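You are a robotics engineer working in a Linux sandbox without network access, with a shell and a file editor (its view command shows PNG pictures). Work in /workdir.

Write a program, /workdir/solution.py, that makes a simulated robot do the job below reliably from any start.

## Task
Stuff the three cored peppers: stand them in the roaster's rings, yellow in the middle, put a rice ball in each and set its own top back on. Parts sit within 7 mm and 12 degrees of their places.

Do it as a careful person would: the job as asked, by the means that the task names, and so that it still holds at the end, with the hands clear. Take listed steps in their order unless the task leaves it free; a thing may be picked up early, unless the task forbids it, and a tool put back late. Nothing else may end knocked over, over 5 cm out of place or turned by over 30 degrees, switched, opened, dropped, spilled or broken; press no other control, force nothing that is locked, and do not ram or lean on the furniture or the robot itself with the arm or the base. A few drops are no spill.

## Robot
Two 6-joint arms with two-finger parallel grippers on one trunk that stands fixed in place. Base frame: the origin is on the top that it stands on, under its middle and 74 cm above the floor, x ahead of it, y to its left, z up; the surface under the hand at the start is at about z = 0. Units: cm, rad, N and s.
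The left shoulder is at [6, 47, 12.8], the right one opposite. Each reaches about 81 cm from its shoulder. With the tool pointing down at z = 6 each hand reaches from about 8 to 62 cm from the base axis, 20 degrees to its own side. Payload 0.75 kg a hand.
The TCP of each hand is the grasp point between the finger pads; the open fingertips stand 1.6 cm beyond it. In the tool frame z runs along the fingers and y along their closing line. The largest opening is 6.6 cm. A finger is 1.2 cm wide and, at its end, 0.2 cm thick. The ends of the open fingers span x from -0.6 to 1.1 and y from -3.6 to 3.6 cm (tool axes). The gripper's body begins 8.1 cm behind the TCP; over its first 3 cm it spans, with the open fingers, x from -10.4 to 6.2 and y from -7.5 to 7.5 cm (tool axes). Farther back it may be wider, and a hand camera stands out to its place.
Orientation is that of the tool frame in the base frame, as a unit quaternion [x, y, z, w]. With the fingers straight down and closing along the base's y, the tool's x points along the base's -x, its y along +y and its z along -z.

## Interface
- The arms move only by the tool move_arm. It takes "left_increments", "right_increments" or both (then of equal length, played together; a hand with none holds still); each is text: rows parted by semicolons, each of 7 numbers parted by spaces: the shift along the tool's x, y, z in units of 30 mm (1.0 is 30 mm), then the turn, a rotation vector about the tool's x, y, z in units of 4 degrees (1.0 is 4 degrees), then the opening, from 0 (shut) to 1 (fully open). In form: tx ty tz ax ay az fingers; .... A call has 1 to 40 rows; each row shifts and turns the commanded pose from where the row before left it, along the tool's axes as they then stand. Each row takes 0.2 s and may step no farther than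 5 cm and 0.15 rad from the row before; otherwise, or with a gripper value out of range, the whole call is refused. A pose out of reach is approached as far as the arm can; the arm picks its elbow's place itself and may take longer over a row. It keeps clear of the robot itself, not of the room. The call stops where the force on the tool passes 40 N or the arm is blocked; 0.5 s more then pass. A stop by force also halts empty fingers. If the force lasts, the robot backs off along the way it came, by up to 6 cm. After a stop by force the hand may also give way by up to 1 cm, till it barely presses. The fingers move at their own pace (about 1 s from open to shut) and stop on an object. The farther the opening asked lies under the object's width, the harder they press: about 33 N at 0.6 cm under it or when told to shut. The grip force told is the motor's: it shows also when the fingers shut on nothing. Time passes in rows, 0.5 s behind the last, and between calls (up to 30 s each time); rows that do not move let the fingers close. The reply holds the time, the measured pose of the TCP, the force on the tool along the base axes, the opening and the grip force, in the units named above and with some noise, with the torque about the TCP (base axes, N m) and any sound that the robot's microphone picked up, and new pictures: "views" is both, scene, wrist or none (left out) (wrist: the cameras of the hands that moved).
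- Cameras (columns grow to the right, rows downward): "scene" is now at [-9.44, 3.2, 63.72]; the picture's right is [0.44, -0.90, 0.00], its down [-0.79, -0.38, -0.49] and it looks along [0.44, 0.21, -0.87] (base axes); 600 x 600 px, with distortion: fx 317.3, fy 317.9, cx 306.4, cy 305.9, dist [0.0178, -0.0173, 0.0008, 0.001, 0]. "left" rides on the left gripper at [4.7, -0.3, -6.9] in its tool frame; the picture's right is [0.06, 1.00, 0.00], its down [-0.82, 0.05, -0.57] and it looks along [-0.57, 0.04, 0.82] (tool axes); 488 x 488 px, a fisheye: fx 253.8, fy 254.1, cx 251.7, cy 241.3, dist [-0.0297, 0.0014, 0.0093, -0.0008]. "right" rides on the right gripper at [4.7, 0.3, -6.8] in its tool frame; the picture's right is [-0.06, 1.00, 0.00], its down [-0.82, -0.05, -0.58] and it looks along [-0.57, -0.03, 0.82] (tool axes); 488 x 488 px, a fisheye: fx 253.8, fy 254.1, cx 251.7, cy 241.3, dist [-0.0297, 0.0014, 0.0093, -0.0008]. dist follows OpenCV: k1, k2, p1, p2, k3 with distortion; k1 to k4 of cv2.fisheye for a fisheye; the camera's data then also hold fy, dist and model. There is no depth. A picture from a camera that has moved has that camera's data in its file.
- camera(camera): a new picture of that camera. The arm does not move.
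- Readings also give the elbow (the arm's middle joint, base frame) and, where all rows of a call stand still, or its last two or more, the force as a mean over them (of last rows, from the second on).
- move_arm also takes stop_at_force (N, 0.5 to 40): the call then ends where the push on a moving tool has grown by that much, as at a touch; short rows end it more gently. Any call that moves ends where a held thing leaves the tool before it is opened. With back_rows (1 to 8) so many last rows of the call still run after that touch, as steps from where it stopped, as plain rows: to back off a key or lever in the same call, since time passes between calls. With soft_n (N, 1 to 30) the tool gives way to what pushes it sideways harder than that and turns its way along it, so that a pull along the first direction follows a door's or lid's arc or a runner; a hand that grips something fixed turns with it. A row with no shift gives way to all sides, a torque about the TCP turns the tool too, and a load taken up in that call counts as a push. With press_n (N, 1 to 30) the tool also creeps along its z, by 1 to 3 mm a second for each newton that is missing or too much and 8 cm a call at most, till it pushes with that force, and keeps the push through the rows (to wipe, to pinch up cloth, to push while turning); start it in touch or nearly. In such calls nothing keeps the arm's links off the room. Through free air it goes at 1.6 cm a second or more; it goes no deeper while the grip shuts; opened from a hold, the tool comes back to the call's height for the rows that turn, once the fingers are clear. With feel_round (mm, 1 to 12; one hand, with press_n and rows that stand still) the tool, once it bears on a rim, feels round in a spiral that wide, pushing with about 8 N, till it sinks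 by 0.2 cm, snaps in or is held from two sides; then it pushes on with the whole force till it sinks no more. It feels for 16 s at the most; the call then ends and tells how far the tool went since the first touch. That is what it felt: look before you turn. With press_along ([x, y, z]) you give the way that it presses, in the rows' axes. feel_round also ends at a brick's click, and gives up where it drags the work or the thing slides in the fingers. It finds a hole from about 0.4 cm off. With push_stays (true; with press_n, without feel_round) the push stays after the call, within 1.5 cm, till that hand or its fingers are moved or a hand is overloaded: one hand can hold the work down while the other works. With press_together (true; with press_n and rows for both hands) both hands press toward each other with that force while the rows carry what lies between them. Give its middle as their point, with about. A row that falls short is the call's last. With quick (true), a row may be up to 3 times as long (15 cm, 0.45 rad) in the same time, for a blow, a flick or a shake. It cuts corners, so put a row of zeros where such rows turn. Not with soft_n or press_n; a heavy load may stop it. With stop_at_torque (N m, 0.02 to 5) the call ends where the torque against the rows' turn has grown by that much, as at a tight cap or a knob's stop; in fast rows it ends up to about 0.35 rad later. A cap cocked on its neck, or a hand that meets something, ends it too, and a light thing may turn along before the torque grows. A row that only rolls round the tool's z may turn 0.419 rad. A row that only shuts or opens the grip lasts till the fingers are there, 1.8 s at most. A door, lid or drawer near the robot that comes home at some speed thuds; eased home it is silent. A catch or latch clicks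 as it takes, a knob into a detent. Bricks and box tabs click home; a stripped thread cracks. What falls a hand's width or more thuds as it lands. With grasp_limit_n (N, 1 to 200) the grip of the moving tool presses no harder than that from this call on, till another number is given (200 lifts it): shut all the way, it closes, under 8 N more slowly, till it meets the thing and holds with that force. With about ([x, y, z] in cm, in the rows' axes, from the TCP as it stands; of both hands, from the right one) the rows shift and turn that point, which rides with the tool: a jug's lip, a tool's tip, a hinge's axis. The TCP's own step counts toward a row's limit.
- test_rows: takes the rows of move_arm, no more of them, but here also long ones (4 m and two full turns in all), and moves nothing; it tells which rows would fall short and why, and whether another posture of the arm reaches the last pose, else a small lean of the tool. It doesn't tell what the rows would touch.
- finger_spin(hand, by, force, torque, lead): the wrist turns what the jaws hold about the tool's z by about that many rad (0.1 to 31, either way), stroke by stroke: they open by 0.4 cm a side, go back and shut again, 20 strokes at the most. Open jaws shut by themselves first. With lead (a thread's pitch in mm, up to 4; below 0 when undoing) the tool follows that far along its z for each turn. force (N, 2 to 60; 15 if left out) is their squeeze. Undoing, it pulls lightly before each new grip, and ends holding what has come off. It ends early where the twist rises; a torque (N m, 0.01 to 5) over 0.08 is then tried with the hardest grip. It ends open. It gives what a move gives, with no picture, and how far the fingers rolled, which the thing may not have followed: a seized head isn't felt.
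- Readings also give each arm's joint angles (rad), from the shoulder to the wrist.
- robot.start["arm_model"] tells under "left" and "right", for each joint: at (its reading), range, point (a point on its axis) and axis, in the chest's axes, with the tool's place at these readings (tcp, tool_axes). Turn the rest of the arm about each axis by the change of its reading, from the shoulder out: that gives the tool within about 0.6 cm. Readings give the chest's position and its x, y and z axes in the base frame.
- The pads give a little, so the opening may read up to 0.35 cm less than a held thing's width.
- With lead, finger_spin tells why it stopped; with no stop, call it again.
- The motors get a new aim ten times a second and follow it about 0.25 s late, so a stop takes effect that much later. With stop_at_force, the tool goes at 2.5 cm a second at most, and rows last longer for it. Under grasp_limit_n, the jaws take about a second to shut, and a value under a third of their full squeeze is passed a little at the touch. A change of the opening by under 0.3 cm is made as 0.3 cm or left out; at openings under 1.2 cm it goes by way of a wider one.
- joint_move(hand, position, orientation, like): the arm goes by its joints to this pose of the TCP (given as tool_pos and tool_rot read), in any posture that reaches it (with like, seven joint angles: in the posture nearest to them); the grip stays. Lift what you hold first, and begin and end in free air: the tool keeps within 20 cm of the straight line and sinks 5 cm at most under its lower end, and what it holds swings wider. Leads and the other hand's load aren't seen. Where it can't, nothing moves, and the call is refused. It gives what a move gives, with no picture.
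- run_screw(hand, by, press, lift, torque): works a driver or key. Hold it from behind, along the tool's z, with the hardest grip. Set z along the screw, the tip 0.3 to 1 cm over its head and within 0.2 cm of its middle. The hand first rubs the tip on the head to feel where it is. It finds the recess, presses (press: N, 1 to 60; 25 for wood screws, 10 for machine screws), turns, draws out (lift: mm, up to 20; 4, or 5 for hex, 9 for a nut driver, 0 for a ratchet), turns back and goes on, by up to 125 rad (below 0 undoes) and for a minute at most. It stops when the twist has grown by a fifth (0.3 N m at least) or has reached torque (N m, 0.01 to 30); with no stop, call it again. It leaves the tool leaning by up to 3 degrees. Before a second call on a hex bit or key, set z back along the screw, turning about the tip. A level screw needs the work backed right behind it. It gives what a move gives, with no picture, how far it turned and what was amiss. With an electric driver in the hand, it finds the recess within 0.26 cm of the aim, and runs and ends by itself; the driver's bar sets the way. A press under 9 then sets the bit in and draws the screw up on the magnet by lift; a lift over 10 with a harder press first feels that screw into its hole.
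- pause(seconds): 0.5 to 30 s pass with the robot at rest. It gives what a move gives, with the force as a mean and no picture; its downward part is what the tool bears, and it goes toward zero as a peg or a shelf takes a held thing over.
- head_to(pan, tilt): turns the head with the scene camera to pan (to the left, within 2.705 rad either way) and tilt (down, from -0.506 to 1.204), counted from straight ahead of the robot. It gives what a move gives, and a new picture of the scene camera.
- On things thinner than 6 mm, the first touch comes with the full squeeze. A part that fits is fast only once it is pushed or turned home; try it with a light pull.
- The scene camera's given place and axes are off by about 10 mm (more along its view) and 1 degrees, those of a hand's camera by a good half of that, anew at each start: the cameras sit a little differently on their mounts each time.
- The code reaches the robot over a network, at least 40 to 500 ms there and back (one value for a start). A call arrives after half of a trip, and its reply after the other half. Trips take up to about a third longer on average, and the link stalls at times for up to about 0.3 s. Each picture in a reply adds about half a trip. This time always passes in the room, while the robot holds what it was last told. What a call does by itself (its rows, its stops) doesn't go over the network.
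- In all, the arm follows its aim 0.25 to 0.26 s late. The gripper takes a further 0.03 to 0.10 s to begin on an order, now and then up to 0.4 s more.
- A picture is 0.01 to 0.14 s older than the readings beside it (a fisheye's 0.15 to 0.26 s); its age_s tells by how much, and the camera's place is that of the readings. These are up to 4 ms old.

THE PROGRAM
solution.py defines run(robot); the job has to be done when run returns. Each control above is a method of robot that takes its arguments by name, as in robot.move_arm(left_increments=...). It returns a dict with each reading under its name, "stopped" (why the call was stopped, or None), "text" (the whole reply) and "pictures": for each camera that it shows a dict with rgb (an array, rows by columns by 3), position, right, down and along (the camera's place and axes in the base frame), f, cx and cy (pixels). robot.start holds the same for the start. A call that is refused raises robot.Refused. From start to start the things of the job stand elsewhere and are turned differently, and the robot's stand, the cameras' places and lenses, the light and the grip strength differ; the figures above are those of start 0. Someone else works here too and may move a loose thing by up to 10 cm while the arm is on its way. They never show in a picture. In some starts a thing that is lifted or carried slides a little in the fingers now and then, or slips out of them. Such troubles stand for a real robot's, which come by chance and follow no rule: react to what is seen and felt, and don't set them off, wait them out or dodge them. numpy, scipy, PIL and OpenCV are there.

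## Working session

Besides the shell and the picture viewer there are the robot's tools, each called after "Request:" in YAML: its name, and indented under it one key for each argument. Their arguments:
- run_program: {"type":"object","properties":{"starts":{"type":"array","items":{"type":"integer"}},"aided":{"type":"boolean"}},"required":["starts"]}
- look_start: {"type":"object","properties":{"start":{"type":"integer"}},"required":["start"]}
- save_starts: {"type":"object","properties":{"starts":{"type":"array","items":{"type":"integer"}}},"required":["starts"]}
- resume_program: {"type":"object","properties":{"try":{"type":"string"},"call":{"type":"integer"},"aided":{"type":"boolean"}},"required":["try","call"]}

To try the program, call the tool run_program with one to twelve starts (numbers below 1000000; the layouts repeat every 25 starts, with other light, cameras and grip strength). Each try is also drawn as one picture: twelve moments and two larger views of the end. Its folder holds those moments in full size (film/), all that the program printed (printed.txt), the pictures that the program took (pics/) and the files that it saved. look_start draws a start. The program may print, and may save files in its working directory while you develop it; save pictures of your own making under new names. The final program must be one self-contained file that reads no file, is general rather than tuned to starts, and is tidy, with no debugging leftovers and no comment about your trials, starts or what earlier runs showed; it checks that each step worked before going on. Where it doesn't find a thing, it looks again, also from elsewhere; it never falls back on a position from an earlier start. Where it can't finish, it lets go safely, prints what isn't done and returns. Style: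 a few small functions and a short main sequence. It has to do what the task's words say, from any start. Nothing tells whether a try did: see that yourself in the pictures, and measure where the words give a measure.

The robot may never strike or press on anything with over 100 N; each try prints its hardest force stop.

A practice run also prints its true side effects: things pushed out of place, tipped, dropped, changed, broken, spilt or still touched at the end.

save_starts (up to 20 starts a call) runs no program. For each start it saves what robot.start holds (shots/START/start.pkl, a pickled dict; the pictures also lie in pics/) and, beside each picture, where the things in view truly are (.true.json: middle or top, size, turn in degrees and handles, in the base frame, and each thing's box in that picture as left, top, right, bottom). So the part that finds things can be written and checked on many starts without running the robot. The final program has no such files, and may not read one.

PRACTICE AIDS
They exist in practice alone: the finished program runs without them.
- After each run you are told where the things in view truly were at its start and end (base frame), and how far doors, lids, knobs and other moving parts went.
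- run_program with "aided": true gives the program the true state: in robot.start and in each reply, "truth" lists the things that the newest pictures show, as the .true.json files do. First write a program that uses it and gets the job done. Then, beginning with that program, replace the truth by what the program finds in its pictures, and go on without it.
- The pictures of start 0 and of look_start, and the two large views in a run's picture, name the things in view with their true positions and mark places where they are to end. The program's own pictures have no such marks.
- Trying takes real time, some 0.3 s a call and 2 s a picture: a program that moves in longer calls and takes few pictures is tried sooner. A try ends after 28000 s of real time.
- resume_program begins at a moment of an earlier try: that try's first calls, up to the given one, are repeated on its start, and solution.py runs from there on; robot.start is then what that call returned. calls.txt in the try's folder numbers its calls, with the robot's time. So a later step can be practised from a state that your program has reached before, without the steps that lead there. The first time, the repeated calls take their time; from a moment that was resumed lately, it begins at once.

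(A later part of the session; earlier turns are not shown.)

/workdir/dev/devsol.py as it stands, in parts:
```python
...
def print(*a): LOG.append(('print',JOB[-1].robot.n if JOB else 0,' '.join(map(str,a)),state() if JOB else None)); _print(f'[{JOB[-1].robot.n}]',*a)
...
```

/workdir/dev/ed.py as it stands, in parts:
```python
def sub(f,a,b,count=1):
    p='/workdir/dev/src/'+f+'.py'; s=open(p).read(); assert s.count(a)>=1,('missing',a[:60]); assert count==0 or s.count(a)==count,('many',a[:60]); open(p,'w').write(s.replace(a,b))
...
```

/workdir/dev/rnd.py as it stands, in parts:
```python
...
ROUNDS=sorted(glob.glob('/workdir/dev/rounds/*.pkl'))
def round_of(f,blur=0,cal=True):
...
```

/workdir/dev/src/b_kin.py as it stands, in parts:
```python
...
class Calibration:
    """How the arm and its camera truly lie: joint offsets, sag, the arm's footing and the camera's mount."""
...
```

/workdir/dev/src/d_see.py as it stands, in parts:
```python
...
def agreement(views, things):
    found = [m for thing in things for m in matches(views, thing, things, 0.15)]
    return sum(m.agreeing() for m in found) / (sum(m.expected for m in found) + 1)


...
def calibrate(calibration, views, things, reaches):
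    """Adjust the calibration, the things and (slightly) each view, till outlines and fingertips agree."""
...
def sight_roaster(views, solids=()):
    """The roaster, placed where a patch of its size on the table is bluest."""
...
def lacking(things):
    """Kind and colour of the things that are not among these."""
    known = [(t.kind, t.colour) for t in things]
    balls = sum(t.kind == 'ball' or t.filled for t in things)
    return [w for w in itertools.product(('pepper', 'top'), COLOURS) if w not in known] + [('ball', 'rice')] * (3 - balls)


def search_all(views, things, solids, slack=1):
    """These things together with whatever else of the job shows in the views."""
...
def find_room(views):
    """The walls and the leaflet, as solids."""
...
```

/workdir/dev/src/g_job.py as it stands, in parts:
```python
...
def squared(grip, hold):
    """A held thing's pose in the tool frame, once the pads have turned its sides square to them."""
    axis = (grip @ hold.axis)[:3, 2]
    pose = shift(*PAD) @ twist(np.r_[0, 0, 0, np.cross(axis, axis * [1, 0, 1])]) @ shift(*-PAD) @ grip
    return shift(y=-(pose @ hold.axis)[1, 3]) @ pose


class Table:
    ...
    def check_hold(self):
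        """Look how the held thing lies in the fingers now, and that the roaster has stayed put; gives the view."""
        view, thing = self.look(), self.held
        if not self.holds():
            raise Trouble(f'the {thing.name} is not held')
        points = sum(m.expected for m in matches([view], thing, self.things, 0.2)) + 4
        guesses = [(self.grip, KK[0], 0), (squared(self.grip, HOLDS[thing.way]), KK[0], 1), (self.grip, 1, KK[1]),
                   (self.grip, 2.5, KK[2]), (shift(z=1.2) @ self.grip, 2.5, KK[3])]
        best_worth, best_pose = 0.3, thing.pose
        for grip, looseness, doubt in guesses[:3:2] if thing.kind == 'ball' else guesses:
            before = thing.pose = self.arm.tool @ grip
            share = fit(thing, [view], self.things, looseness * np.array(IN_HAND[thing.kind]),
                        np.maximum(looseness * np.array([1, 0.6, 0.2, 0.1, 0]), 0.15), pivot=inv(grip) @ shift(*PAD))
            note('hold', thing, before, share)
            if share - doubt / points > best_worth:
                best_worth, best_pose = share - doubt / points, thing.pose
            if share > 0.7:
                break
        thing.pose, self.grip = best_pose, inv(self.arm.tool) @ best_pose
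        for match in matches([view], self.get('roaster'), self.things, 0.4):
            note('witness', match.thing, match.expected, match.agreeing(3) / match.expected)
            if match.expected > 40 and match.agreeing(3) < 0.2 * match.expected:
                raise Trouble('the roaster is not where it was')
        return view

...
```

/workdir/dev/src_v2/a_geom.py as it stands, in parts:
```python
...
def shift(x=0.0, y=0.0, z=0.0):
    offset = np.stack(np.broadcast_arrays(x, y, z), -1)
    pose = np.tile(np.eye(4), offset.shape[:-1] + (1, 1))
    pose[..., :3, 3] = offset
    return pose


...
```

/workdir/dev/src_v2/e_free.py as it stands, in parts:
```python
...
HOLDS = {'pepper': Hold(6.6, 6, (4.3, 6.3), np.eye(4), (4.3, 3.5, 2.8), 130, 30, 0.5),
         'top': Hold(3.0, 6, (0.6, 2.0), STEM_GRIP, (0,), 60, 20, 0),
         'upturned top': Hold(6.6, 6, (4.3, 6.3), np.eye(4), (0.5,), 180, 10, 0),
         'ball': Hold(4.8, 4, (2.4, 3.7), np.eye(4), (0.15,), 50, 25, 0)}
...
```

```bash
cd /workdir/dev; cat src/e_free.py src/f_arm.py; cat build.py lib.py rnd.py
```

```text
# ---------------------------------------------------------------- keeping clear

CRUISING_HEIGHT = 9.0


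def gap_of(spheres, pose, solids):
    return (distance(moved(pose, spheres[:, :3]), solids) - spheres[:, 3]).min(-1)


class Space:
    """What the arm has to keep clear of, with its fingers at some opening and perhaps a load."""

    def __init__(self, calibration, tall, low, opening, load=None):
        self.calibration, self.tall, self.solids = calibration, tall, tall + low + OWN_BASE
        self.hand = hand_spheres(opening)
        self.hand[:, 3] += np.where(self.hand[:, 3] > 0, 0.6, 0.2)
        self.moving = self.hand if load is None else np.r_[self.hand, load]

    def height(self, tool):
        """How high above the table the lowest part of hand and load is."""
        return (moved(tool, self.moving[:, :3])[..., 2] - self.moving[:, 3]).min(-1)

    def clearance(self, joints, floor=0.0):
        """Room to spare in each posture; below zero where it is too tight or out of the joints' range."""
        gap = np.full(joints.shape[:-1], -9.0)
        usable = within_limits(joints)
        upper, fore, tool = self.calibration.links(joints[usable])
        gap[usable] = np.min([gap_of(UPPER_ARM_SPHERES, upper, self.tall) - 1, gap_of(FOREARM_SPHERES, fore, self.tall) - 1,
                              gap_of(self.moving, tool, self.solids), self.height(tool) - floor,
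                              gap_of(self.hand, inv(upper) @ tool, [UPPER_ARM_BOX]),
                              gap_of(self.hand, tool_pose(joints[usable]), KEEP_OUT)], 0)
        return gap

    def route(self, start, goal):
        """A roomy joint path between two postures, straight or by two points in between."""
        rng = np.random.default_rng(0)
        t = np.linspace(0, 1, 31)[:, None]
        bends = np.stack([3 * t * (1 - t) ** 2, 3 * t ** 2 * (1 - t)])
        straight = start + t * (goal - start)
        floor = min(*self.height(self.calibration.tool(straight[[0, -1]])), CRUISING_HEIGHT) - 2
        ends = self.clearance(straight[[0, -1]], floor)
        wanted = np.minimum(np.minimum(ends[0] + 12 * t[:, 0], ends[1] + 12 * (1 - t[:, 0])), 2.0)
        best, spread = np.zeros((2, 6)), np.array([0.25, 0.3, 0.3, 0.3, 0.4, 0.5])
        for attempt in range(9):
            bulges = best + rng.normal(size=(60 if attempt else 1, 2, 6)) * spread * rng.uniform(0.1, 1, (1, 1, 1))
            bulges[0] = best
            paths = straight + (bulges[:, :, None] * bends).sum(1)
            lack = np.maximum(wanted - self.clearance(paths, floor), 0)
            pick = np.argmin(lack.max(1) + lack.mean(1) + 0.15 * norm(bulges / spread, axis=(1, 2)))
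            best = bulges[pick]
            if lack[pick].max() < (0.3 if attempt < 4 else 0.8):
                break
        if (self.clearance(paths[pick], floor) < min(ends.min(), 0) - 0.3).any():
            raise Trouble('no free way for the arm')
        return paths[pick]


# ---------------------------------------------------------------- choosing grasps

BACK_OFF, LIFT = 4.5, 4.5
# A way to hold a thing: the opening on the way to it, the force, the widths that show that it is held,
# the axis that the pads close on, the heights along it, and how far the hand may pitch, lean and stay back.
Hold = collections.namedtuple('Hold', 'opening force widths axis heights pitch lean back')
HOLDS = {'pepper': Hold(6.6, 6, (4.3, 6.3), np.eye(4), (4.3, 3.5, 2.8), 130, 30, 0.5),
         'top': Hold(3.0, 6, (0.6, 2.0), STEM_GRIP, (0,), 60, 20, 0),
         'upturned top': Hold(6.6, 6, (4.3, 6.3), np.eye(4), (0.5,), 180, 10, 0),
         'ball': Hold(4.8, 4, (2.4, 3.7), np.eye(4), (0.15,), 50, 25, 0)}
LOAD_SPHERES = {'pepper': np.array([[0, 0, 2.3, 2.6], [0, 0, 3.9, 3.3]]),
                'top': np.c_[drum(1.7, (0.7,))[::2], np.full(8, 1.2)],
                'ball': np.array([[0, 0, 0, 1.9]])}


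def span_between_fingers(tools):
    """Middle and width, along the closing line, of the part of a pepper that the fingers pass."""
    x, y, z = np.moveaxis(moved(inv(tools).astype(np.float32), SURFACE['pepper'][::7].astype(np.float32)), -1, 0)
    back = 1.6 - z
    passed = (back > 0) & (abs(x - PAD[X]) < 0.8 + 0.35 * back)
    left, right = (np.where(passed, side * y - 0.09 * back, 0).max(1) for side in (1, -1))
    return np.c_[(left - right) / 2, left + right]


@functools.lru_cache(None)
def grasps_of(way):
    """Tool poses in a thing's frame that grip it, the same once the pads have set it square, and how much each is disliked."""
    hold = HOLDS[way]
    regular = np.stack(grid(hold.heights, range(0, 90, 15), range(-hold.pitch, hold.pitch + 1, 10), (0,), (0,)), 1)
    scattered = np.random.default_rng(0).uniform((hold.heights[-1], 0, -hold.pitch, -hold.lean, 0),
                                                 (1.07 * hold.heights[0], 90, hold.pitch, hold.lean, hold.back),
                                                 (15000 if way == 'pepper' else 800, 5))
    height, around, pitch, lean, back = (np.r_[regular, scattered] * [1, DEG, DEG, DEG, 1]).T
    wrist, fingers = shift(z=height) @ turn(Z, around) @ turn(Y, pitch), DOWN @ shift(*-PAD) @ shift(z=-back)
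    leaning = wrist @ turn(X, lean) @ fingers
    square = leaning if way == 'ball' else wrist @ fingers
    dislike = 7 * abs(lean) + 0.9 * abs(hold.heights[0] - height) + 2 * back + 0.5 * (lean != 0)
    if hold.opening == FULL_OPENING:
        dislike += abs(np.sin(2 * around)) ** 0.5 * (0.8 + 2 * abs(np.sin(pitch)))
    if way == 'pepper':
        across, between = in_parts(span_between_fingers, leaning, 1000).T
        shallower = in_parts(span_between_fingers, leaning @ shift(z=-0.7), 1000)[:, 1]
        leaning = leaning @ shift(y=across)
        dislike[(shallower < np.maximum(between - 0.3, 4.7)) | (between < 4.9) | (between > FULL_OPENING - 0.5)] = np.inf
    usable = np.isfinite(dislike)
    leaning, square = ((hold.axis @ QUARTERS[:, None] @ poses[usable]).reshape(-1, 4, 4) for poses in (leaning, square))
    return leaning, square, np.tile(dislike[usable], 4) + 2 * abs(square[:, 1, 1]) * (way == 'top')


def effort(space, tools, floor=0.6):
    """How awkward it is to reach each tool pose, come and go; infinite where it cannot be done."""
    cost = np.full(tools.shape[:-2], np.inf)
    usable = within_limits(space.calibration.joints(tools))
    usable[usable] = space.height(tools[usable]) > floor + 0.2
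    tools = tools[usable]
    joints = space.calibration.joints(np.stack([tools, tools @ shift(z=-BACK_OFF), shift(z=LIFT) @ tools]))
    gap = space.clearance(joints, floor).min(0)
    margin = np.minimum(joints - LOWEST, HIGHEST - joints).min((0, 2))
    awkward = (((np.pi - tilt_of(tools)) / 0.7) ** 2 + 4 * np.exp(-gap.clip(0) / 0.45) + np.exp(-margin.clip(0) / 0.15)
               + 0.05 * joints[0, :, 5] ** 2)
    cost[usable] = np.where((gap > 0) & (abs(joints - joints[0]).max((0, 2)) < 0.7), awkward, np.inf)
    return cost


def transfers(space, thing, goals, goal_dislike, spurned):
    """The grasps that can take a thing and also set it at one of the goals, the best first."""
    grasps, square, dislike = grasps_of(thing.way)
    tools = thing.pose @ grasps
    floor = np.clip(moved(thing.pose, SURFACE[thing.kind])[:, 2].min(), 0, 1)
    cost = dislike + in_parts(lambda part: effort(space, part, floor), tools, 3000)
    for tool in spurned:
        cost += 2 * np.exp(-norm((tools - tool)[:, :3] * [1, 1, 1, 0.2], axis=(1, 2)) ** 2 / 0.5)
    order, ranked = np.argsort(cost)[:min(np.isfinite(cost).sum(), 1500)], []
    for first in range(0, len(order), 10):
        batch = order[first:first + 10]
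        total = cost[batch] + (effort(space, goals @ square[batch, None]) + goal_dislike).min(1)
        ranked = sorted([*ranked, *zip(total, batch)])
        to_beat = cost[order[first + 10]] if first + 10 < len(order) else np.inf
        while ranked and ranked[0][0] < to_beat:
            note('cost', thing, ranked[0][0])
            yield grasps[ranked.pop(0)[1]]


CAMERA_ON_TOOL = np.array([4.75, -0.25, -6.75])


def viewpoint(space, joints, spot, used, holding, wanted):
    """A tool pose from which the hand camera has a clear look at a spot, from another side than before."""
    distance_, slant, side, roll = grid((16, 20, 26, 32), np.array([20, 35, 50]) * DEG, *[np.arange(12) * np.pi / 6] * 2)
    eyes = shift(*spot) @ turn(Z, side) @ turn(Y, slant) @ turn(Z, roll) @ DOWN @ shift(z=-distance_)
    tools = eyes @ turn(Y, (0 if holding else 12) * DEG) @ shift(*-CAMERA_ON_TOOL)
    postures = space.calibration.joints(tools)
    cost = abs(distance_ - wanted) / 8 + 2 * slant + 0.4 * abs(postures - joints).sum(1)
    for view in used:
        cost += 4 * np.exp(-(norm(eyes[:, :3, 2] - (spot - view.eye) / norm(spot - view.eye), axis=1) / 0.6) ** 2)
    for planes in space.solids:
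        if distance(spot, [planes]) > 0.5:
            cost += 5 * crosses(spot, eyes[:, :3, 3], planes)
    cost[space.clearance(postures, CRUISING_HEIGHT - 1.2) < 1.2] = np.inf
    if not np.isfinite(cost.min()):
        raise Trouble('no place to look from')
    return tools[np.argmin(cost)]


# ---------------------------------------------------------------- moving the arm

JOINT_SCATTER = np.array([0.0025, 0.0035, 0.004, 0.0033, 0.004, 0.004])


def friction_play(joints):
    """How far each joint trails its command; the shoulder's friction grows with its load."""
    load = abs(np.sin(joints[1] + 0.2) + 0.7 * np.sin(joints[1] + joints[2]))
    return np.array([0.002, 0.003 + 0.006 * load, 0.005, 0.0022, 0.0024, 0.0025])


class Arm:
    """The left arm, led along joint paths with its friction allowed for."""

    def __init__(self, robot):
        self.robot, self.reply = robot, robot.start
        self.calibration = Calibration()
        self.opening = FULL_OPENING
        self.command, self.sense = self.joints, np.zeros(6)
        self.adrift = True

    @property
    def joints(self):
        return np.delete(self.reply['left_joint angles'], 2)

    @property
    def tool(self):
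        return self.calibration.tool(self.joints)

    @property
    def width(self):
        return self.reply['left_grip_width']

    def rows(self, commands):
        poses = tool_pose(np.array([self.command, *commands]))
        steps = [step_between(a, b) / np.repeat([3, 4 * DEG], 3) for a, b in zip(poses, poses[1:])]
        return '; '.join(' '.join(f'{v:.5f}' for v in (*step, self.opening / FULL_OPENING)) for step in steps)

    def send(self, commands, **options):
        for first in range(0, len(commands), 40):
            part = commands[first:first + 40]
            self.reply = self.robot.move_arm(left_increments=self.rows(part), **options)
            self.command = part[-1]
            hitch = self.reply['stopped'] or next((key for key in self.reply if 'out of reach' in key), None)
            if hitch:
                self.command, self.sense, self.adrift = self.joints, np.zeros(6), True
                raise Trouble(f'the arm stopped: {hitch}')

    def follow(self, path, pace=2.5):
        """Go through these postures, at most pace cm a row; each joint is led by its friction's play."""
        here = self.joints
        bias = self.command - here - friction_play(here) * self.sense
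        if abs(bias).max() > 0.06:
            self.command, self.sense, self.adrift = here, np.zeros(6), True
            raise Trouble('the arm does not follow')
        bias = np.clip(bias, -0.035, 0.035)
        path = np.array([here, *path])
        travel = np.maximum(norm(np.diff(tool_pose(path)[:, :3, 3], axis=0), axis=1) / pace,
                            abs(np.diff(path, axis=0)).sum(1) / (0.04 * pace))
        travel = np.r_[0, np.cumsum(travel + 1e-9)]
        marks = np.linspace(0, travel[-1], int(travel[-1]) + 2)
        commands = []
        for posture in np.stack([np.interp(marks[1:], travel, joint) for joint in path.T], 1):
            running = abs(posture - here) > 0.0012
            self.sense = np.where(running, np.sign(posture - here), self.sense)
            here = np.where(running, posture, here)
            commands.append(here + bias + friction_play(here) * self.sense)
        self.send(commands + commands[-1:])
        note('follow', None, np.array([path[0], path[-1], here, self.joints, commands[-1], self.sense, self.sense]), len(commands))

    def settle(self, tool, tries=4):
        """Correct what friction has left between the tool and its goal, with the joints whose move is worth its scatter."""
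        scale, choices = np.repeat([1, 5], 3), np.array(list(itertools.product((0, 1), repeat=6)))
        for _ in range(tries):
            here, miss = self.tool, scale * step_between(self.tool, tool)
            probes = self.calibration.tool(self.joints + 1e-4 * np.eye(6))
            slopes = np.transpose([scale * step_between(here, probe) for probe in probes]) / 1e-4
            steps = np.linalg.pinv(slopes * choices[:, None]) @ miss
            left = norm(steps @ slopes.T - miss, axis=1) ** 2 + choices @ (norm(slopes, axis=0) * JOINT_SCATTER) ** 2
            if left[0] < left.min() + 0.08 ** 2:
                break
            way = (tool - here)[:3, 3]
            if self.reply['left_ft_force'] @ way < -14 * norm(way):
                raise Trouble('the hand is up against something')
            self.follow([self.joints + steps[np.argmin(left)]])

    def slide(self, tool, pace=1.0):
        """Move the tool in a straight line."""
        start = self.tool
        step = step_between(start, tool)
        self.follow(self.calibration.joints(np.array([start @ twist(step * t) for t in np.linspace(0.2, 1, 5)])), pace)

    def travel(self, tool, space, pace=2.5):
        """Move the tool to a pose by a free way."""
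        if self.adrift and space.clearance(self.joints) > 1.5:
            self.anchor()
        self.follow(space.route(self.joints, self.calibration.joints(tool))[1:], pace)

    def reaches(self, tools, space):
        """Whether the robot would let the tool go to the first of these poses and on through the others."""
        postures = self.calibration.joints(np.array(tools))
        try:
            rows = self.rows([*space.route(self.joints, postures[0])[2::2], *postures[1:]])
        except Trouble:
            return False
        return not any('fall short' in key for key in self.robot.test_rows(left_increments=rows))

    def anchor(self):
        """Set the robot's commanded pose to the present one; the rows only ever shift it."""
        here = self.joints
        pose = tool_pose(here)
        self.reply = self.robot.joint_move(hand='left', position=pose[:3, 3].tolist(),
                                           orientation=Rotation.from_matrix(pose[:3, :3]).as_quat().tolist(),
                                           like=np.insert(here, 2, 0).tolist())
        self.command, self.sense, self.adrift = here, np.zeros(6), False

    def set_opening(self, opening, **options):
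        self.opening = min(opening, FULL_OPENING)
        self.send([self.command] * 4, **options)

    def picture(self):
        self.send([self.command] * 2, views='wrist')
        return self.reply['pictures']['left']


import glob,re,sys
src='\n\n'.join(open(f).read().strip('\n')+'\n' for f in sorted(glob.glob('/workdir/dev/src/[a-z]_*.py')))
if 'final' in sys.argv:
    src='\n'.join(l for l in src.split('\n') if not re.match(r'\s*note\(',l))
    assert 'note(' not in src
else:
    w=open('/workdir/dev/devsol.py').read().split('\n'); src+='\n\n'+'\n'.join([w[0]]+w[2:])
if 'drops' in sys.argv: src+='\n'+sys.argv[-1]+'\n'+"exec(open('/workdir/dev/faults.py').read())\n"
open('/workdir/solution.py','w').write(src); compile(src,'s','exec'); print(len(src.split('\n')),'lines')
import pickle,glob,time,sys
for f in sorted(glob.glob('/workdir/dev/src/[a-z]_*.py')): exec(compile(open(f).read(),f,'exec'))
np.set_printoptions(precision=2,suppress=True,linewidth=200)
SURVEYS=sorted(glob.glob('/workdir/runs/00[89]_start*'),key=lambda s:int(s.split('start')[1]))
def jo(r): return np.delete(r['left_joint angles'],2)
def load(d):
    L=pickle.load(open(d+'/log.pkl','rb')); H=[l[1] for l in L if l[0]=='hand']; S=L[-1][1]; c=Calibration()
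    tb=table_colour([h['pictures']['left'] for h in H]); V=[View(h['pictures']['left'],tb,jo(h),h['left_grip_width'],c) for h in H]
    p=S['pictures']['scene']; V.append(View(p,table_colour([p]),jo(H[-1]),6.6,c))
    T={}
    for l in L:
        for t in l[1].get('truth',[]): T[t['name'],tuple(t['centre'])]=t
    return V,list(T.values())
def truething(t):
    n=t['name']; P=shift(*t['centre'][:2],t['foot_top_z'][0])@turn(Z,t['yaw']*DEG)
    if n=='pepper roaster': return Thing('roaster','blue',P)
    if n.startswith('cored'): return Thing('pepper',n.split()[1],P)
    if n.endswith('pepper top'): return Thing('top',n.split()[0],P)
    if n=='rice ball': return Thing('ball','rice',shift(*t['centre']))
def draw(v,things,k=1.5,reach=.15):
    im=v.picture['rgb'][...,::-1].astype(np.float32)*1.3; im[...,0]+=50*(v.free<128); im=cv2.resize(im.clip(0,255).astype(np.uint8),None,fx=k,fy=k,interpolation=cv2.INTER_CUBIC)
    for t in things:
        if (v.inverse@t.pose)[2,3]>1:
          for _,p,_ in outlines(v,t):
            for q in v.pixels(moved(t.pose,p)): cv2.circle(im,tuple(((q+.5)*k).clip(-99,9999).astype(int)),1,(255,255,255),-1)
        for m in matches([v],t,things,reach):
            for q in m.found: cv2.circle(im,tuple(((q+.5)*k).astype(int)),1,(255,0,255),-1)
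    return im
def gauge(A,B):
    a,b=A[:,:2]-A[:,:2].mean(0),B[:,:2]-B[:,:2].mean(0); th=np.arctan2((a[:,0]*b[:,1]-a[:,1]*b[:,0]).sum(),(a*b).sum())
    return shift(*B[:,:2].mean(0))@turn(Z,th)@shift(*-A[:,:2].mean(0))
def solved(s):
    d=[x for x in SURVEYS if x.endswith(f'start{s}')][0]; V,T=load(d); cv,S,N=pickle.load(open('/workdir/dev/cal.pkl','rb'))[d]; c=Calibration(cv)
    for v,n in zip(V,N): v.nudge=n; v.place(c)
    return V,T,c,[Thing(*x) for x in S]
def crop(v,t,S,size=200):
    q=v.pixels(t.middle[None])[0]; k=size/(7.5 if t.kind!='ball' else 5.5)/(v.picture['f']/norm(v.eye-t.middle)); A=np.array([[k,0,size/2-k*q[0]],[0,k,size/2-k*q[1]]])
    im=cv2.warpAffine(cv2.convertScaleAbs(v.picture['rgb'][...,::-1],alpha=1.4),A,(size,size),flags=cv2.INTER_CUBIC)
    for _,p,_ in outlines(v,t):
        for q in v.pixels(moved(t.pose,p)): cv2.circle(im,tuple((A@[*q,1]).round().clip(-99,999).astype(int)),1,(255,255,255),-1)
    for m in matches([v],t,S,.15):
        for q in m.found: cv2.circle(im,tuple((A@[*q,1]).round().astype(int)),1,(255,0,255),-1)
    return im
def note(*a): pass
import atexit,resource; atexit.register(lambda: sys.stderr.write(f'[{resource.getrusage(0).ru_maxrss//1000} MB]\n') if resource.getrusage(0).ru_maxrss>3e5 or 'MEM' in __import__('os').environ else 0)
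import lib
from lib import *
lib.note=lambda *a:0
ROUNDS=sorted(glob.glob('/workdir/dev/rounds/*.pkl'))
def round_of(f,blur=0,cal=True):
    shots,sc,st,T=pickle.load(open(f,'rb')); c=Calibration(st['cal']) if cal else Calibration(); rng=np.random.default_rng(0)
    if blur:
        for p,_,_ in shots: p['rgb']=(cv2.GaussianBlur(p['rgb'].astype(np.float32),(0,0),blur)+rng.normal(0,2,p['rgb'].shape)).clip(0,255).astype(np.uint8)
    look=lib.Optics([p for p,_,_ in shots]) if hasattr(lib,'Optics') else table_colour([p for p,_,_ in shots])
    V=[View(p,look,q,w,c) for p,q,w in shots]; v=View(sc,lib.Optics([sc]) if hasattr(lib,'Optics') else table_colour([sc]),shots[-1][1],6.6,c)
    if cal: v.nudge=st['scene_nudge']; v.place(c)
    S=[Thing(*x) for x in st['things']]; TT=[truething(t) for t in T if truething(t)]
    pairs=[(s,t) for s in S for t in TT if s.name==t.name and s.kind!='ball' and tilt_of(s.pose)<.2 and norm((s.pose-t.pose)[:2,3])<3]
    G=gauge(np.array([t.pose[:3,3] for s,t in pairs]),np.array([s.pose[:3,3] for s,t in pairs]))
    balls=[(G@t.pose)[:3,3] for t in TT if t.kind=='ball']
    return V+[v],S,st,balls
```

```bash
cd /workdir/dev; python - <<'E'
from ed import *
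sub('g_job.py',"""        guesses = [(self.grip, KK[0], 0), (squared(self.grip, HOLDS[thing.way]), KK[0], 1), (self.grip, 1, KK[1]),
                   (self.grip, 2.5, KK[2]), (shift(z=1.2) @ self.grip, 2.5, KK[3])]""","""        guesses = [(self.grip, 0.2, 0), (squared(self.grip, HOLDS[thing.way]), 0.2, 1), (self.grip, 1, 4),
                   (self.grip, 2.5, 6), (shift(z=1.2) @ self.grip, 2.5, 8)]""")
E
grep -n KK src/*.py; cat ed.py; cat t2.py; cat x2.py; cat rd.py; ls rounds close | head -80; nproc; free -g; cat devsol.py
```

```text
src/g_job.py:194:        guesses = [(self.grip, KK[0], 0), (squared(self.grip, HOLDS[thing.way]), KK[0], 1), (self.grip, 1, KK[1]),
src/g_job.py:195:                   (self.grip, 2.5, KK[2]), (shift(z=1.2) @ self.grip, 2.5, KK[3])]
def sub(f,a,b,count=1):
    p='/workdir/dev/src/'+f+'.py'; s=open(p).read(); assert s.count(a)>=1,('missing',a[:60]); assert count==0 or s.count(a)==count,('many',a[:60]); open(p,'w').write(s.replace(a,b))
def fn(f,name,new):
    """replace a def (function or method) by new text"""
    import re
    p='/workdir/dev/src/'+f+'.py'; L=open(p).read().split('\n'); idx=[i for i,l in enumerate(L) if re.match(r'\s*def '+name+r'\(',l)]; assert len(idx)==1,(name,idx)
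    i=idx[0]; ind=len(L[i])-len(L[i].lstrip()); j=i+1
    while j<len(L) and (not L[j].strip() or len(L[j])-len(L[j].lstrip())>ind): j+=1
    while not L[j-1].strip(): j-=1
    if not new:
        while j<len(L) and not L[j].strip(): j+=1
    L[i:j]=new.strip('\n').split('\n') if new else []; open(p,'w').write('\n'.join(L))
import lib
from lib import *
into=[]; lib.note=lambda tag,t,a=None,b=None: into.extend(a)
out={}
for d in SURVEYS:
    t0=time.time(); V,T=load(d); r=sight_roaster(V); r0=r.pose
    c=calibrate(Calibration(),V,[r],(4,4,3,2,1,.5)); room=find_room(V); t1=time.time()
    S=search_all(V,[r],room,4); n1=len(S); c=calibrate(c,V,S,(2,1.2,.6,.3)); into.clear(); S=search_all(V,[r],room); t2=time.time(); c=calibrate(c,V,S,(.4,.2,.15)); out[d]=(c.values,[(t.kind,t.colour,t.pose) for t in S],[v.nudge for v in V])
    TT=[(truething(t),t) for t in T if truething(t)]; P=[]
    for s in S:
        k=[x for x in TT if x[0].name==s.name]; P.append((s,*min(k,key=lambda x:norm(x[0].middle-s.middle))))
    U=[p for p in P if not p[2]['tilt']]; G=gauge(np.array([p[0].pose[:3,3] for p in U]),np.array([p[1].pose[:3,3] for p in U]))
    print(d[-7:],n1,len(S),f'{t2-t0:.0f}s r0 {norm((r0-r.pose)[:3,3]):.1f} into {max(into,default=-1):.2f} ag {agreement(V,S):.2f} {agreement(V[:-1],[r]):.2f}',
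      'err',max(norm((G@s.pose-t.pose)[:2,3]) for s,t,tr in U).round(2),'stems',[round((yaw_of(G@s.pose)/DEG-tr['yaw']+180)%360-180) for s,t,tr in P if s.kind=='top'])
pickle.dump(out,open('cal.pkl','wb'))
from lib import *
out=[]
for d in sorted(glob.glob('/workdir/shots/*'),key=lambda s:int(s.split('/')[-1])):
    s=pickle.load(open(d+'/start.pkl','rb')); r=[]
    for cam in ('left','right','scene'):
        g=s['pictures'][cam]['rgb'].astype(np.float32).mean(2)
        def grad(sg):
            b=cv2.GaussianBlur(g,(0,0),sg); return np.hypot(cv2.Sobel(b,-1,1,0),cv2.Sobel(b,-1,0,1))/8
        a,b=grad(.6),grad(2.); m=np.zeros(g.shape,bool); m[100:400,100:400]=1; k=m&(b>np.percentile(b[m],98.5))&(a>=cv2.dilate(a,np.ones((1,3))))
        R=np.percentile(a[k]/b[k],75); r.append(np.sqrt(max((4-R*R*.36)/(R*R-1),0)))
        if cam=='left':
            n=g-cv2.GaussianBlur(g,(0,0),1.5); flat=m&(b<np.percentile(b[m],40))&(g>50); r.append(1.48*np.median(abs(n[flat]))); r.append(np.median(g[m]))
    out.append(r); print(d.split('/')[-1],np.round(r[:3],2),end='; ')
print(); print(np.percentile(out,[0,10,50,90,100],axis=0))
from lib import *
def log(run):
    d=glob.glob(f'/workdir/runs/*{run}')[-1] if not run.startswith('/') else run
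    f=open(d+'/log.pkl','rb'); out=[]
    try:
        while 1: out.append(pickle.load(f))
    except (EOFError,pickle.UnpicklingError): return out[0] if len(out)==1 else out
def things_of(st): return [Thing(*x) for x in st['things']]
def view_at(L,n,st):
    """view of call n with the state's calibration"""
    n=min(k for k in pics(L) if k>=n); C={l[1]:l for l in L if l[0]=='call'}; r=C[n][4]; c=Calibration(st['cal'])
    if 'left' in r['pictures']: return View(r['pictures']['left'],st['table'],jo(r),r['left_grip_width'],c)
    k=n
    while 'left_joint angles' not in C[k][4]: k-=1
    v=View(r['pictures']['scene'],st['scene_table'],jo(C[k][4]),6.6,c); v.nudge=st['scene_nudge']; v.place(c); return v
def pics(L): return [l[1] for l in L if l[0]=='call' and l[4].get('pictures')]
if __name__=='__main__':
    L=log(sys.argv[1]); lo=int(sys.argv[2]) if len(sys.argv)>2 else 0; hi=int(sys.argv[3]) if len(sys.argv)>3 else 1e9; line=''; costs=[0][:0]
    for l in L:
        if not lo<=l[1]<=hi: continue
        if l[0]=='print': line+=f'\n[{l[1]}] {l[2]}'
        if l[0]=='call' and l[4].get('stopped'): line+=f'\n[{l[1]}] STOP {l[4]["stopped"]}'
        if l[0]!='note': continue
        _,n,tag,i,a,b,st,t=l; S=things_of(st); th=S[i] if i is not None else None
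        if tag=='cost': costs.append(a)
        if tag=='plan': line+=f'\n[{n}] t={t:.0f} {th.name} cost {(costs or [0])[-1]:.1f}#{len(costs)} tilt {180-tilt_of(th.pose@a)/DEG:.0f}:'; costs=[]
        if tag=='into': line+=f' in{np.round(a,1)}'
        if tag=='witness' and b<.5: line+=f' W{n}({a},{b:.2f})'
        if tag in('track','hold','confirm') and th:
            s=step_between(a,th.pose); line+=f' {tag[0]}{n}{"" if tag=="hold" else th.kind[0]}({norm(th.middle-Thing(th.kind,th.colour,a).middle)*10:.1f}/{norm(s[3:])/DEG:.0f} {b:.2f})'
        if tag=='put': line+=f' PUT{n}{(b[:3]*10).round(1)}/{norm(b[3:])/DEG:.1f}'
    print(line)
close:
017_start10.pkl
017_start11.pkl
017_start13.pkl
017_start14.pkl
017_start15.pkl
017_start18.pkl
017_start21.pkl
017_start22.pkl
017_start4.pkl
017_start9.pkl
018_start17.pkl
018_start23.pkl
018_start24.pkl
018_start25.pkl
018_start30.pkl
018_start34.pkl
018_start36.pkl
018_start37.pkl
018_start41.pkl
018_start7.pkl
019_start26.pkl
019_start27.pkl
019_start28.pkl
019_start29.pkl
019_start31.pkl
019_start32.pkl
019_start33.pkl
019_start35.pkl
019_start38.pkl
019_start49.pkl

rounds:
017_start10.pkl
017_start11.pkl
017_start13.pkl
017_start14.pkl
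017_start15.pkl
017_start18.pkl
017_start21.pkl
017_start22.pkl
017_start4.pkl
017_start9.pkl
018_start17.pkl
018_start23.pkl
018_start24.pkl
018_start25.pkl
018_start30.pkl
018_start34.pkl
018_start36.pkl
018_start37.pkl
018_start41.pkl
018_start7.pkl
019_start26.pkl
019_start27.pkl
019_start28.pkl
019_start29.pkl
019_start31.pkl
019_start32.pkl
019_start33.pkl
019_start35.pkl
019_start38.pkl
019_start49.pkl
2
               total        used        free      shared  buff/cache   available
Mem:               3           0           3           0           0           3
Swap:              0           0           0
import pickle,glob,time,traceback
for f in sorted(glob.glob('/workdir/dev/src/[a-z]_*.py')): exec(compile(open(f).read(),f,'exec'))
np.set_printoptions(precision=2,suppress=True,linewidth=200)
class _L:
    f=open('log.pkl','wb')
    def append(s,x): pickle.dump(x,s.f); s.f.flush()
LOG=_L(); JOB=[]
_run=run; _init=Job.__init__
def __init(self,robot): _init(self,robot); JOB.append(self)
Job.__init__=__init
class Spy:
    def __init__(s,r): s.r=r; s.start=r.start; s.Refused=r.Refused; s.n=0; s.t=0; s.last=r.start
    def __getattr__(s,k):
        def f(**a):
            s.n+=1; out=getattr(s.r,k)(**a); s.t=out.get('time',s.t); s.last=out
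            LOG.append(('call',s.n,k,{x:y for x,y in a.items() if 'incr' not in x},{x:y for x,y in out.items() if x!='text' or out.get('stopped')}))
            return out
        return f
def state():
    j=JOB[-1]; return dict(things=[(t.kind,t.colour,t.pose.copy()) for t in j.things],held=j.things.index(j.held) if j.held in j.things else None,grip=j.grip,cal=j.arm.calibration.values,table=j.tint,room=j.room,scene_nudge=j.scene_nudge,scene_table=j.scene_tint)
def note(tag,thing=None,a=None,b=None):
    if tag=='follow': return LOG.append(('follow',JOB[-1].robot.n,a,b))
    j=JOB[-1]; LOG.append(('note',j.robot.n,tag,j.things.index(thing) if thing in j.things else None,a,b,state(),j.robot.t))
_print=print
def print(*a): LOG.append(('print',JOB[-1].robot.n if JOB else 0,' '.join(map(str,a)),state() if JOB else None)); _print(f'[{JOB[-1].robot.n}]',*a)
def run(robot):
    spy=Spy(robot)
    try: _run(spy)
    except Exception: _print(traceback.format_exc()[-900:])
    finally: _print(f't={spy.t:.0f} calls={spy.n} cpu={time.process_time():.0f} mem={__import__("resource").getrusage(0).ru_maxrss//1000}')Traceback (most recent call last):
  File "<stdin>", line 2, in <module>
  File "/workdir/dev/ed.py", line 2, in sub
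    p='/workdir/dev/src/'+f+'.py'; s=open(p).read(); assert s.count(a)>=1,('missing',a[:60]); assert count==0 or s.count(a)==count,('many',a[:60]); open(p,'w').write(s.replace(a,b))
                                     ~~~~^^^
FileNotFoundError: [Errno 2] No such file or directory: '/workdir/dev/src/g_job.py.py'
```

```bash
cd /workdir/dev; python - <<'E'
from ed import *
sub('g_job',"""        guesses = [(self.grip, KK[0], 0), (squared(self.grip, HOLDS[thing.way]), KK[0], 1), (self.grip, 1, KK[1]),
                   (self.grip, 2.5, KK[2]), (shift(z=1.2) @ self.grip, 2.5, KK[3])]""","""        guesses = [(self.grip, 0.2, 0), (squared(self.grip, HOLDS[thing.way]), 0.2, 1), (self.grip, 1, 4),
                   (self.grip, 2.5, 6), (shift(z=1.2) @ self.grip, 2.5, 8)]""")
E
grep -n KK src/*.py; python build.py
cat > z1.py <<'E'
# full get_bearings pipeline on cached rounds, optional extra blur
from rnd import *
blur=float(sys.argv[1]); part=int(sys.argv[2]) if len(sys.argv)>2 else None
for k,f in enumerate(ROUNDS):
    if part is not None and k%2!=part: continue
    t0=time.time(); V,S0,st,balls=round_of(f,blur,False); r=sight_roaster(V)
    c=calibrate(Calibration(),V,[r],(4,4,3,2,1,.5)); room=find_room(V)
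    S=search_all(V,[r],room,4); n1=len(S); c=calibrate(c,V,S,(2,1.2,.6,.3)); S=search_all(V,[r],room); c=calibrate(c,V,S,(.4,.2,.15))
    be=[round(min(norm((t.middle-b)[:2]) for b in balls),1) for t in S if t.kind=='ball']
    print(f.split('/')[-1][:-4],n1,len(S),lacking(S),f'ag {agreement(V,S):.2f} {agreement(V[:-1],[r]):.2f} balls',be,'filled',sum(t.filled for t in S),f'{time.time()-t0:.0f}s',flush=True)
E
export OMP_NUM_THREADS=1 OPENBLAS_NUM_THREADS=1; (python z1.py 0 0 > z1a.out &  python z1.py 0 1 > z1b.out; wait); cat z1a.out z1b.out
```

```text
1690 lines
017_start10 7 10 [] ag 0.84 0.72 balls [np.float64(0.1), np.float64(0.2), np.float64(0.2)] filled 0 10s
017_start13 7 10 [] ag 0.88 0.80 balls [np.float64(0.1), np.float64(0.1), np.float64(0.1)] filled 0 11s
017_start15 7 10 [] ag 0.85 0.77 balls [np.float64(0.1), np.float64(0.1), np.float64(0.1)] filled 0 11s
017_start21 7 10 [] ag 0.86 0.77 balls [np.float64(0.1), np.float64(0.1), np.float64(0.1)] filled 0 10s
017_start4 7 10 [] ag 0.89 0.87 balls [np.float64(0.1), np.float64(0.1), np.float64(0.1)] filled 0 11s
018_start17 7 10 [] ag 0.84 0.78 balls [np.float64(0.2), np.float64(0.1), np.float64(0.2)] filled 0 12s
018_start24 7 10 [] ag 0.88 0.83 balls [np.float64(0.0), np.float64(0.0), np.float64(0.1)] filled 0 9s
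018_start30 7 10 [] ag 0.88 0.78 balls [np.float64(0.2), np.float64(0.1), np.float64(0.1)] filled 0 9s
018_start36 7 9 [('pepper', 'yellow')] ag 0.79 0.68 balls [np.float64(0.1), np.float64(0.0), np.float64(0.1)] filled 0 11s
018_start41 7 10 [] ag 0.82 0.73 balls [np.float64(0.1), np.float64(0.0), np.float64(0.0)] filled 0 11s
019_start26 7 10 [] ag 0.81 0.67 balls [np.float64(0.1), np.float64(0.1), np.float64(0.1)] filled 0 12s
019_start28 7 10 [] ag 0.85 0.72 balls [np.float64(0.0), np.float64(0.0), np.float64(0.0)] filled 0 11s
019_start31 7 10 [] ag 0.85 0.80 balls [np.float64(0.0), np.float64(0.0), np.float64(0.0)] filled 0 11s
019_start33 7 10 [] ag 0.84 0.78 balls [np.float64(0.2), np.float64(0.1), np.float64(0.1)] filled 0 11s
019_start38 7 10 [] ag 0.83 0.75 balls [np.float64(0.1), np.float64(0.2), np.float64(0.1)] filled 0 14s
017_start11 7 10 [] ag 0.85 0.83 balls [np.float64(0.0), np.float64(0.1), np.float64(0.1)] filled 0 14s
017_start14 7 10 [] ag 0.83 0.68 balls [np.float64(0.0), np.float64(0.1), np.float64(0.1)] filled 0 13s
017_start18 7 10 [] ag 0.83 0.68 balls [np.float64(0.0), np.float64(0.0), np.float64(0.0)] filled 0 14s
017_start22 7 10 [] ag 0.78 0.74 balls [np.float64(0.2), np.float64(0.1), np.float64(0.2)] filled 0 16s
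017_start9 7 10 [] ag 0.87 0.83 balls [np.float64(0.0), np.float64(0.0), np.float64(0.1)] filled 0 9s
018_start23 7 10 [] ag 0.88 0.80 balls [np.float64(0.0), np.float64(0.1), np.float64(0.1)] filled 0 9s
018_start25 7 10 [] ag 0.85 0.78 balls [np.float64(0.0), np.float64(0.0), np.float64(0.0)] filled 0 9s
018_start34 7 10 [] ag 0.85 0.79 balls [np.float64(0.1), np.float64(0.0), np.float64(0.0)] filled 0 9s
018_start37 7 10 [] ag 0.88 0.81 balls [np.float64(0.1), np.float64(0.1), np.float64(0.1)] filled 0 9s
018_start7 7 10 [] ag 0.86 0.77 balls [np.float64(0.0), np.float64(0.1), np.float64(0.1)] filled 0 9s
019_start27 7 10 [] ag 0.78 0.70 balls [np.float64(0.1), np.float64(0.1), np.float64(0.1)] filled 0 9s
019_start29 7 10 [] ag 0.86 0.78 balls [np.float64(0.1), np.float64(0.1), np.float64(0.1)] filled 0 9s
019_start32 7 10 [] ag 0.85 0.75 balls [np.float64(0.1), np.float64(0.1), np.float64(0.1)] filled 0 9s
019_start35 7 10 [] ag 0.86 0.81 balls [np.float64(0.0), np.float64(0.1), np.float64(0.1)] filled 0 10s
019_start49 7 10 [] ag 0.87 0.84 balls [np.float64(0.0), np.float64(0.0), np.float64(0.1)] filled 0 10s
```

```bash
cd /workdir/dev; export OMP_NUM_THREADS=1 OPENBLAS_NUM_THREADS=1; sed -i 's/be=\[round(\(.*\),1) for t/be=[float(round(\1,1)) for t/' z1.py; (python z1.py 0.9 0 > z1a.out &  python z1.py 0.9 1 > z1b.out; wait); cat z1a.out z1b.out; python rd.py 018_start36 0 70 | sed 's/ h[0-9]*([^)]*)//g' | cut -c1-200
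```

```text
017_start10 7 9 [('pepper', 'green')] ag 0.82 0.67 balls [0.1, 0.2, 0.1] filled 0 13s
017_start13 7 10 [] ag 0.85 0.75 balls [0.0, 0.1, 0.0] filled 0 11s
017_start15 7 10 [] ag 0.82 0.74 balls [0.1, 0.1, 0.1] filled 0 15s
017_start21 7 10 [] ag 0.83 0.72 balls [0.1, 0.1, 0.1] filled 0 10s
017_start4 7 10 [] ag 0.85 0.81 balls [0.1, 0.1, 0.1] filled 0 14s
018_start17 7 10 [] ag 0.82 0.72 balls [0.2, 0.2, 0.2] filled 0 13s
018_start24 7 10 [] ag 0.86 0.78 balls [0.1, 0.1, 0.1] filled 0 14s
018_start30 7 10 [] ag 0.85 0.72 balls [0.2, 0.2, 0.2] filled 0 10s
018_start36 7 9 [('pepper', 'yellow')] ag 0.75 0.62 balls [0.1, 0.2, 0.0] filled 0 17s
018_start41 7 10 [] ag 0.81 0.69 balls [0.1, 0.1, 0.0] filled 0 12s
019_start26 7 10 [] ag 0.78 0.60 balls [0.1, 0.1, 0.1] filled 0 13s
019_start28 7 10 [] ag 0.82 0.67 balls [0.0, 0.0, 0.0] filled 0 12s
019_start31 7 10 [] ag 0.82 0.74 balls [0.1, 0.1, 0.1] filled 0 16s
019_start33 7 10 [] ag 0.80 0.70 balls [0.2, 0.2, 0.2] filled 0 12s
019_start38 7 10 [] ag 0.79 0.69 balls [0.1, 0.1, 0.1] filled 0 17s
017_start11 7 10 [] ag 0.83 0.77 balls [0.0, 0.1, 0.0] filled 0 14s
017_start14 7 10 [] ag 0.81 0.62 balls [0.1, 0.1, 0.2] filled 0 13s
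017_start18 7 10 [] ag 0.80 0.61 balls [0.1, 0.1, 0.1] filled 0 15s
017_start22 7 10 [] ag 0.74 0.67 balls [0.2, 0.2, 0.1] filled 0 17s
017_start9 7 10 [] ag 0.85 0.78 balls [0.1, 0.1, 0.1] filled 0 10s
018_start23 7 10 [] ag 0.86 0.75 balls [0.1, 0.1, 0.1] filled 0 10s
018_start25 7 10 [] ag 0.83 0.72 balls [0.1, 0.0, 0.0] filled 0 14s
018_start34 7 10 [] ag 0.83 0.74 balls [0.1, 0.1, 0.0] filled 0 11s
018_start37 7 10 [] ag 0.84 0.76 balls [0.2, 0.1, 0.2] filled 0 10s
018_start7 7 10 [] ag 0.83 0.71 balls [0.1, 0.0, 0.1] filled 0 10s
019_start27 7 10 [] ag 0.73 0.63 balls [0.1, 0.1, 0.1] filled 0 14s
019_start29 7 10 [] ag 0.83 0.74 balls [0.1, 0.1, 0.1] filled 0 14s
019_start32 7 10 [] ag 0.81 0.69 balls [0.1, 0.1, 0.1] filled 0 11s
019_start35 7 10 [] ag 0.84 0.77 balls [0.0, 0.1, 0.1] filled 0 10s
019_start49 7 10 [] ag 0.84 0.80 balls [0.1, 0.1, 0.0] filled 0 14s
 in[0. 0.] in[0.] in[0. 0.] in[0.] in[0. 0. 0. 0. 0. 0.]
[48] t=187 red pepper cost 1.0#1 tilt 3: t51p(1.2/1 0.71) t54p(0.9/2 0.65) W58(40,0.39) t60r(1.1/0 0.77)
[65] Looking again: DROP red pepper [20. 21.  1.]
```

```bash
cd /workdir/dev; python rd.py 019_start38 | sed 's/ h[0-9]*([^)]*)//g' | cut -c1-260 | tail -22; cat v3.py; cat u9.py | head -30
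```

```text
[107] Looking again: the roaster is not where it was c116r(0.6/0 0.02) c116r(8.0/1 0.04) c116t(0.4/0 0.79) c116b(0.0/0 0.69) c116b(0.1/0 0.64) in[] in[] in[] c116p(0.6/0 0.42) c116p(1.7/7 0.47) in[] in[] in[] t119r(0.8/1 0.86) PUT124[ 0.9 -0.2 -1.5]/1.5 t130p(
[130] JOLT red pepper 4
[132] t=396 red pepper cost 1.1#1 tilt 1: t135p(5.6/10 0.03)
[135] Looking again: the red pepper is not where it was in[] in[] in[0. 0.] c148p(0.2/0 0.01) c148p(4.6/6 0.03) in[] in[] in[0. 0.]
[150] t=444 red pepper cost 1.1#1 tilt 1: t153p(0.9/0 0.81) t159p(1.0/1 0.64) t165r(1.1/1 0.54) PUT174[ 0.5  1.4 -1.3]/0.8 t180p(0.9/1 0.73)
[182] t=516 rice ball cost 3.2#1 tilt 10: t184b(1.3/0 0.82) t188b(0.6/0 0.76) W194(98,0.48) t194p(0.6/1 0.78) PUT200[ 0.  -0.7 -1. ]/1.3 in[0.7 0.6]
[208] t=572 rice ball cost 3.2#1 tilt 10: t210b(0.8/0 0.84) t214b(0.7/0 0.77) W219(131,0.40) t219p(1.1/1 0.73) W221(89,0.48) PUT226[ 0.2 -0.7 -1.2]/0.3 in[0.6 0.7]
[234] t=624 rice ball cost 3.3#1 tilt 10: t236b(0.7/0 0.84) t239b(0.1/0 0.78) t244p(0.2/0 0.76) W246(77,0.31) W251(64,0.32) PUT253[ 0.3  0.6 -1.7]/0.6 in[0.8 0.8]
[261] t=679 yellow top cost 0.3#1 tilt 5: t264t(1.3/0 0.89) t267t(1.2/1 0.85) W274(67,0.49) t274p(0.7/0 0.87) W276(67,0.43) W279(62,0.42) PUT280[ 0.1  1.3 -0.9]/0.4 t288t(1.4/2 0.69)
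[290] t=753 red top cost 1.1#1 tilt 16: t293t(0.9/1 0.90) t296t(0.5/0 0.87) W301(66,0.44) t301p(2.0/2 0.55) PUT306[ 0.1  0.7 -0.9]/0.3 t314t(1.4/1 0.79)
[316] t=829 green top cost 0.3#1 tilt 7: t319t(1.2/1 0.87) t323t(0.5/1 0.79) W330(66,0.50) t330p(0.8/0 0.82) W332(61,0.48) W335(64,0.46) PUT336[-0.4  0.9 -1.4]/0.5 t344t(1.7/2 0.68) c350r(1.3/1 0.62) c350t(0.3/0 0.32) c350t(1.6/3 0.39) c350t(0.4/0 0.72) c350t(
[350] Looking again: a pepper is not found c360r(0.3/0 0.38) c360r(0.3/0 0.39) c360t(0.5/0 0.73) c360t(0.2/0 0.66) in[] in[] in[] in[] c386r(0.7/0 0.43) c386t(0.5/0 0.76) c386t(0.4/0 0.72) in[] in[] in[] in[] in[] in[] in[] in[]
[398] Looking again: a pepper is not found c409r(0.3/0 0.46) c409t(0.3/0 0.77) c409t(0.4/0 0.67) c409t(0.3/0 0.53) in[] in[] in[] in[] c434r(0.3/0 0.49) c434t(0.4/0 0.75) c434t(0.3/0 0.69) c434t(0.2/0 0.52) in[] in[] in[] in[] in[] in[]
[435] Looking again: no way to take the yellow top c446r(0.1/0 0.50) c446t(0.4/0 0.78) c446t(0.2/0 0.70) c446t(0.2/0 0.29) c446t(1.4/2 0.41) in[] in[] in[0. 0.] c446p(0.1/0 0.18) c446p(2.4/11 0.21) in[] in[] c472r(0.1/0 0.45) c472t(0.4/0 0.78) c472t(0.4/0 0.69
[479] Looking again: a pepper is not found c489r(0.6/0 0.42) c489r(0.6/0 0.42) c489t(0.5/0 0.75) c489t(0.1/0 0.73) in[] in[] in[] in[] c514r(0.3/0 0.44) c514t(0.7/0 0.77) c514t(0.3/0 0.71) in[] in[] in[] in[] in[] in[]
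[521] Looking again: a pepper is not found c531r(0.1/0 0.41) c531r(0.1/0 0.42) c531t(0.5/0 0.74) c531t(0.4/0 0.73) in[] in[] in[] in[] c556r(0.2/0 0.46) c556t(0.6/0 0.76) c556t(0.6/0 0.72) in[] in[] in[] in[] in[] in[]
[563] Looking again: a pepper is not found c573r(0.5/0 0.39) c573r(0.5/0 0.39) c573t(0.5/0 0.76) c573t(0.6/0 0.72) in[] in[] in[] in[] c598r(0.3/0 0.45) c598t(0.5/0 0.78) c598t(0.8/0 0.72) in[] in[] in[] in[] in[] in[]
[605] Looking again: a pepper is not found c615r(0.7/0 0.41) c615r(0.8/0 0.41) c615t(0.5/0 0.73) c615t(0.7/0 0.62) in[] in[] in[] in[] c640r(0.5/0 0.46) c640t(0.8/0 0.77) c640t(1.2/0 0.67) in[] in[] in[] in[] in[] in[]
[647] Looking again: a pepper is not found c657r(0.2/0 0.42) c657r(0.2/0 0.42) c657t(0.5/0 0.73) c657t(1.0/0 0.61) in[] in[] in[] in[] c682r(0.2/0 0.45) c682t(0.8/0 0.77) c682t(1.4/0 0.66) in[] in[] in[] in[] in[] in[] in[] in[]
[695] Looking again: a pepper is not found c706r(0.3/0 0.40) c706r(0.4/0 0.39) c706t(0.5/0 0.79) c706t(1.1/0 0.58) in[] in[] in[] in[] c731r(0.1/0 0.44) c731t(0.8/0 0.79) c731t(1.4/0 0.67) in[] in[] in[] in[] in[] in[]
[747] Looking again: a pepper is not found
[751] Not done: yellow pepper: not in its ring; yellow pepper: no rice ball; yellow pepper: top not on
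from rd import *
# whole pictures with the state's things drawn: RUN n...
L=log(sys.argv[1]); ims=[]
for n in map(int,sys.argv[2:]):
    l=[l for l in L if l[0]=='note' and l[1]>=n and l[2] not in('plan','cost')][0]; st=l[6]; S=things_of(st); v=view_at(L,n,st); im=draw(v,S,488/len(v.image)); cv2.putText(im,str(n),(5,20),0,.7,(255,255,255),2); ims.append(im)
while len(ims)%3: ims.append(ims[0]*0)
cv2.imwrite('t.png',np.vstack([np.hstack(ims[i:i+3]) for i in range(0,len(ims),3)]))
from rd import *
import t7
def job_at(run,n):
    L=log(run); l=[l for l in L if l[0] in('print','note') and l[1]<=n][-1]; st=l[3] if l[0]=='print' else l[6]; C={l[1]:l for l in L if l[0]=='call'}
    j=Job(t7.Rb); j.things=things_of(st); j.arm.calibration=Calibration(st['cal']); j.room=st['room']; j.round_views=[view_at(L,k,st) for k in pics(L)[:13]]
    j.held=None if st['held'] is None else j.things[st['held']]; j.grip=st['grip']; j.arm.reply=[C[k][4] for k in C if k<=n and 'left_grip_width' in C[k][4]][-1]
    return j,L,C
if __name__=='__main__':
    j,L,C=job_at('014_start16',110); t=j.get('pepper','green'); print(t.pose[:3],-j.room[0][10,3],[ (l[1],round(l[4],1)) for l in L if l[0]=='note' and l[2]=='cost' and 100<l[1]<=110])
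    print([ [C[k][4][x] for x in C[k][4] if 'short' in x or 'reach' in x] for k in C if C[k][2]=='test_rows' and 100<k<=110])
    j,L,C=job_at('014_start19',45); print(j.grip,[s[:2,3] for s in bare_spots(j.round_views,j.space(ignoring=j.held).solids)]); print(inv([l for l in L if l[2]=='plan'][0][4]))[324 MB]
```

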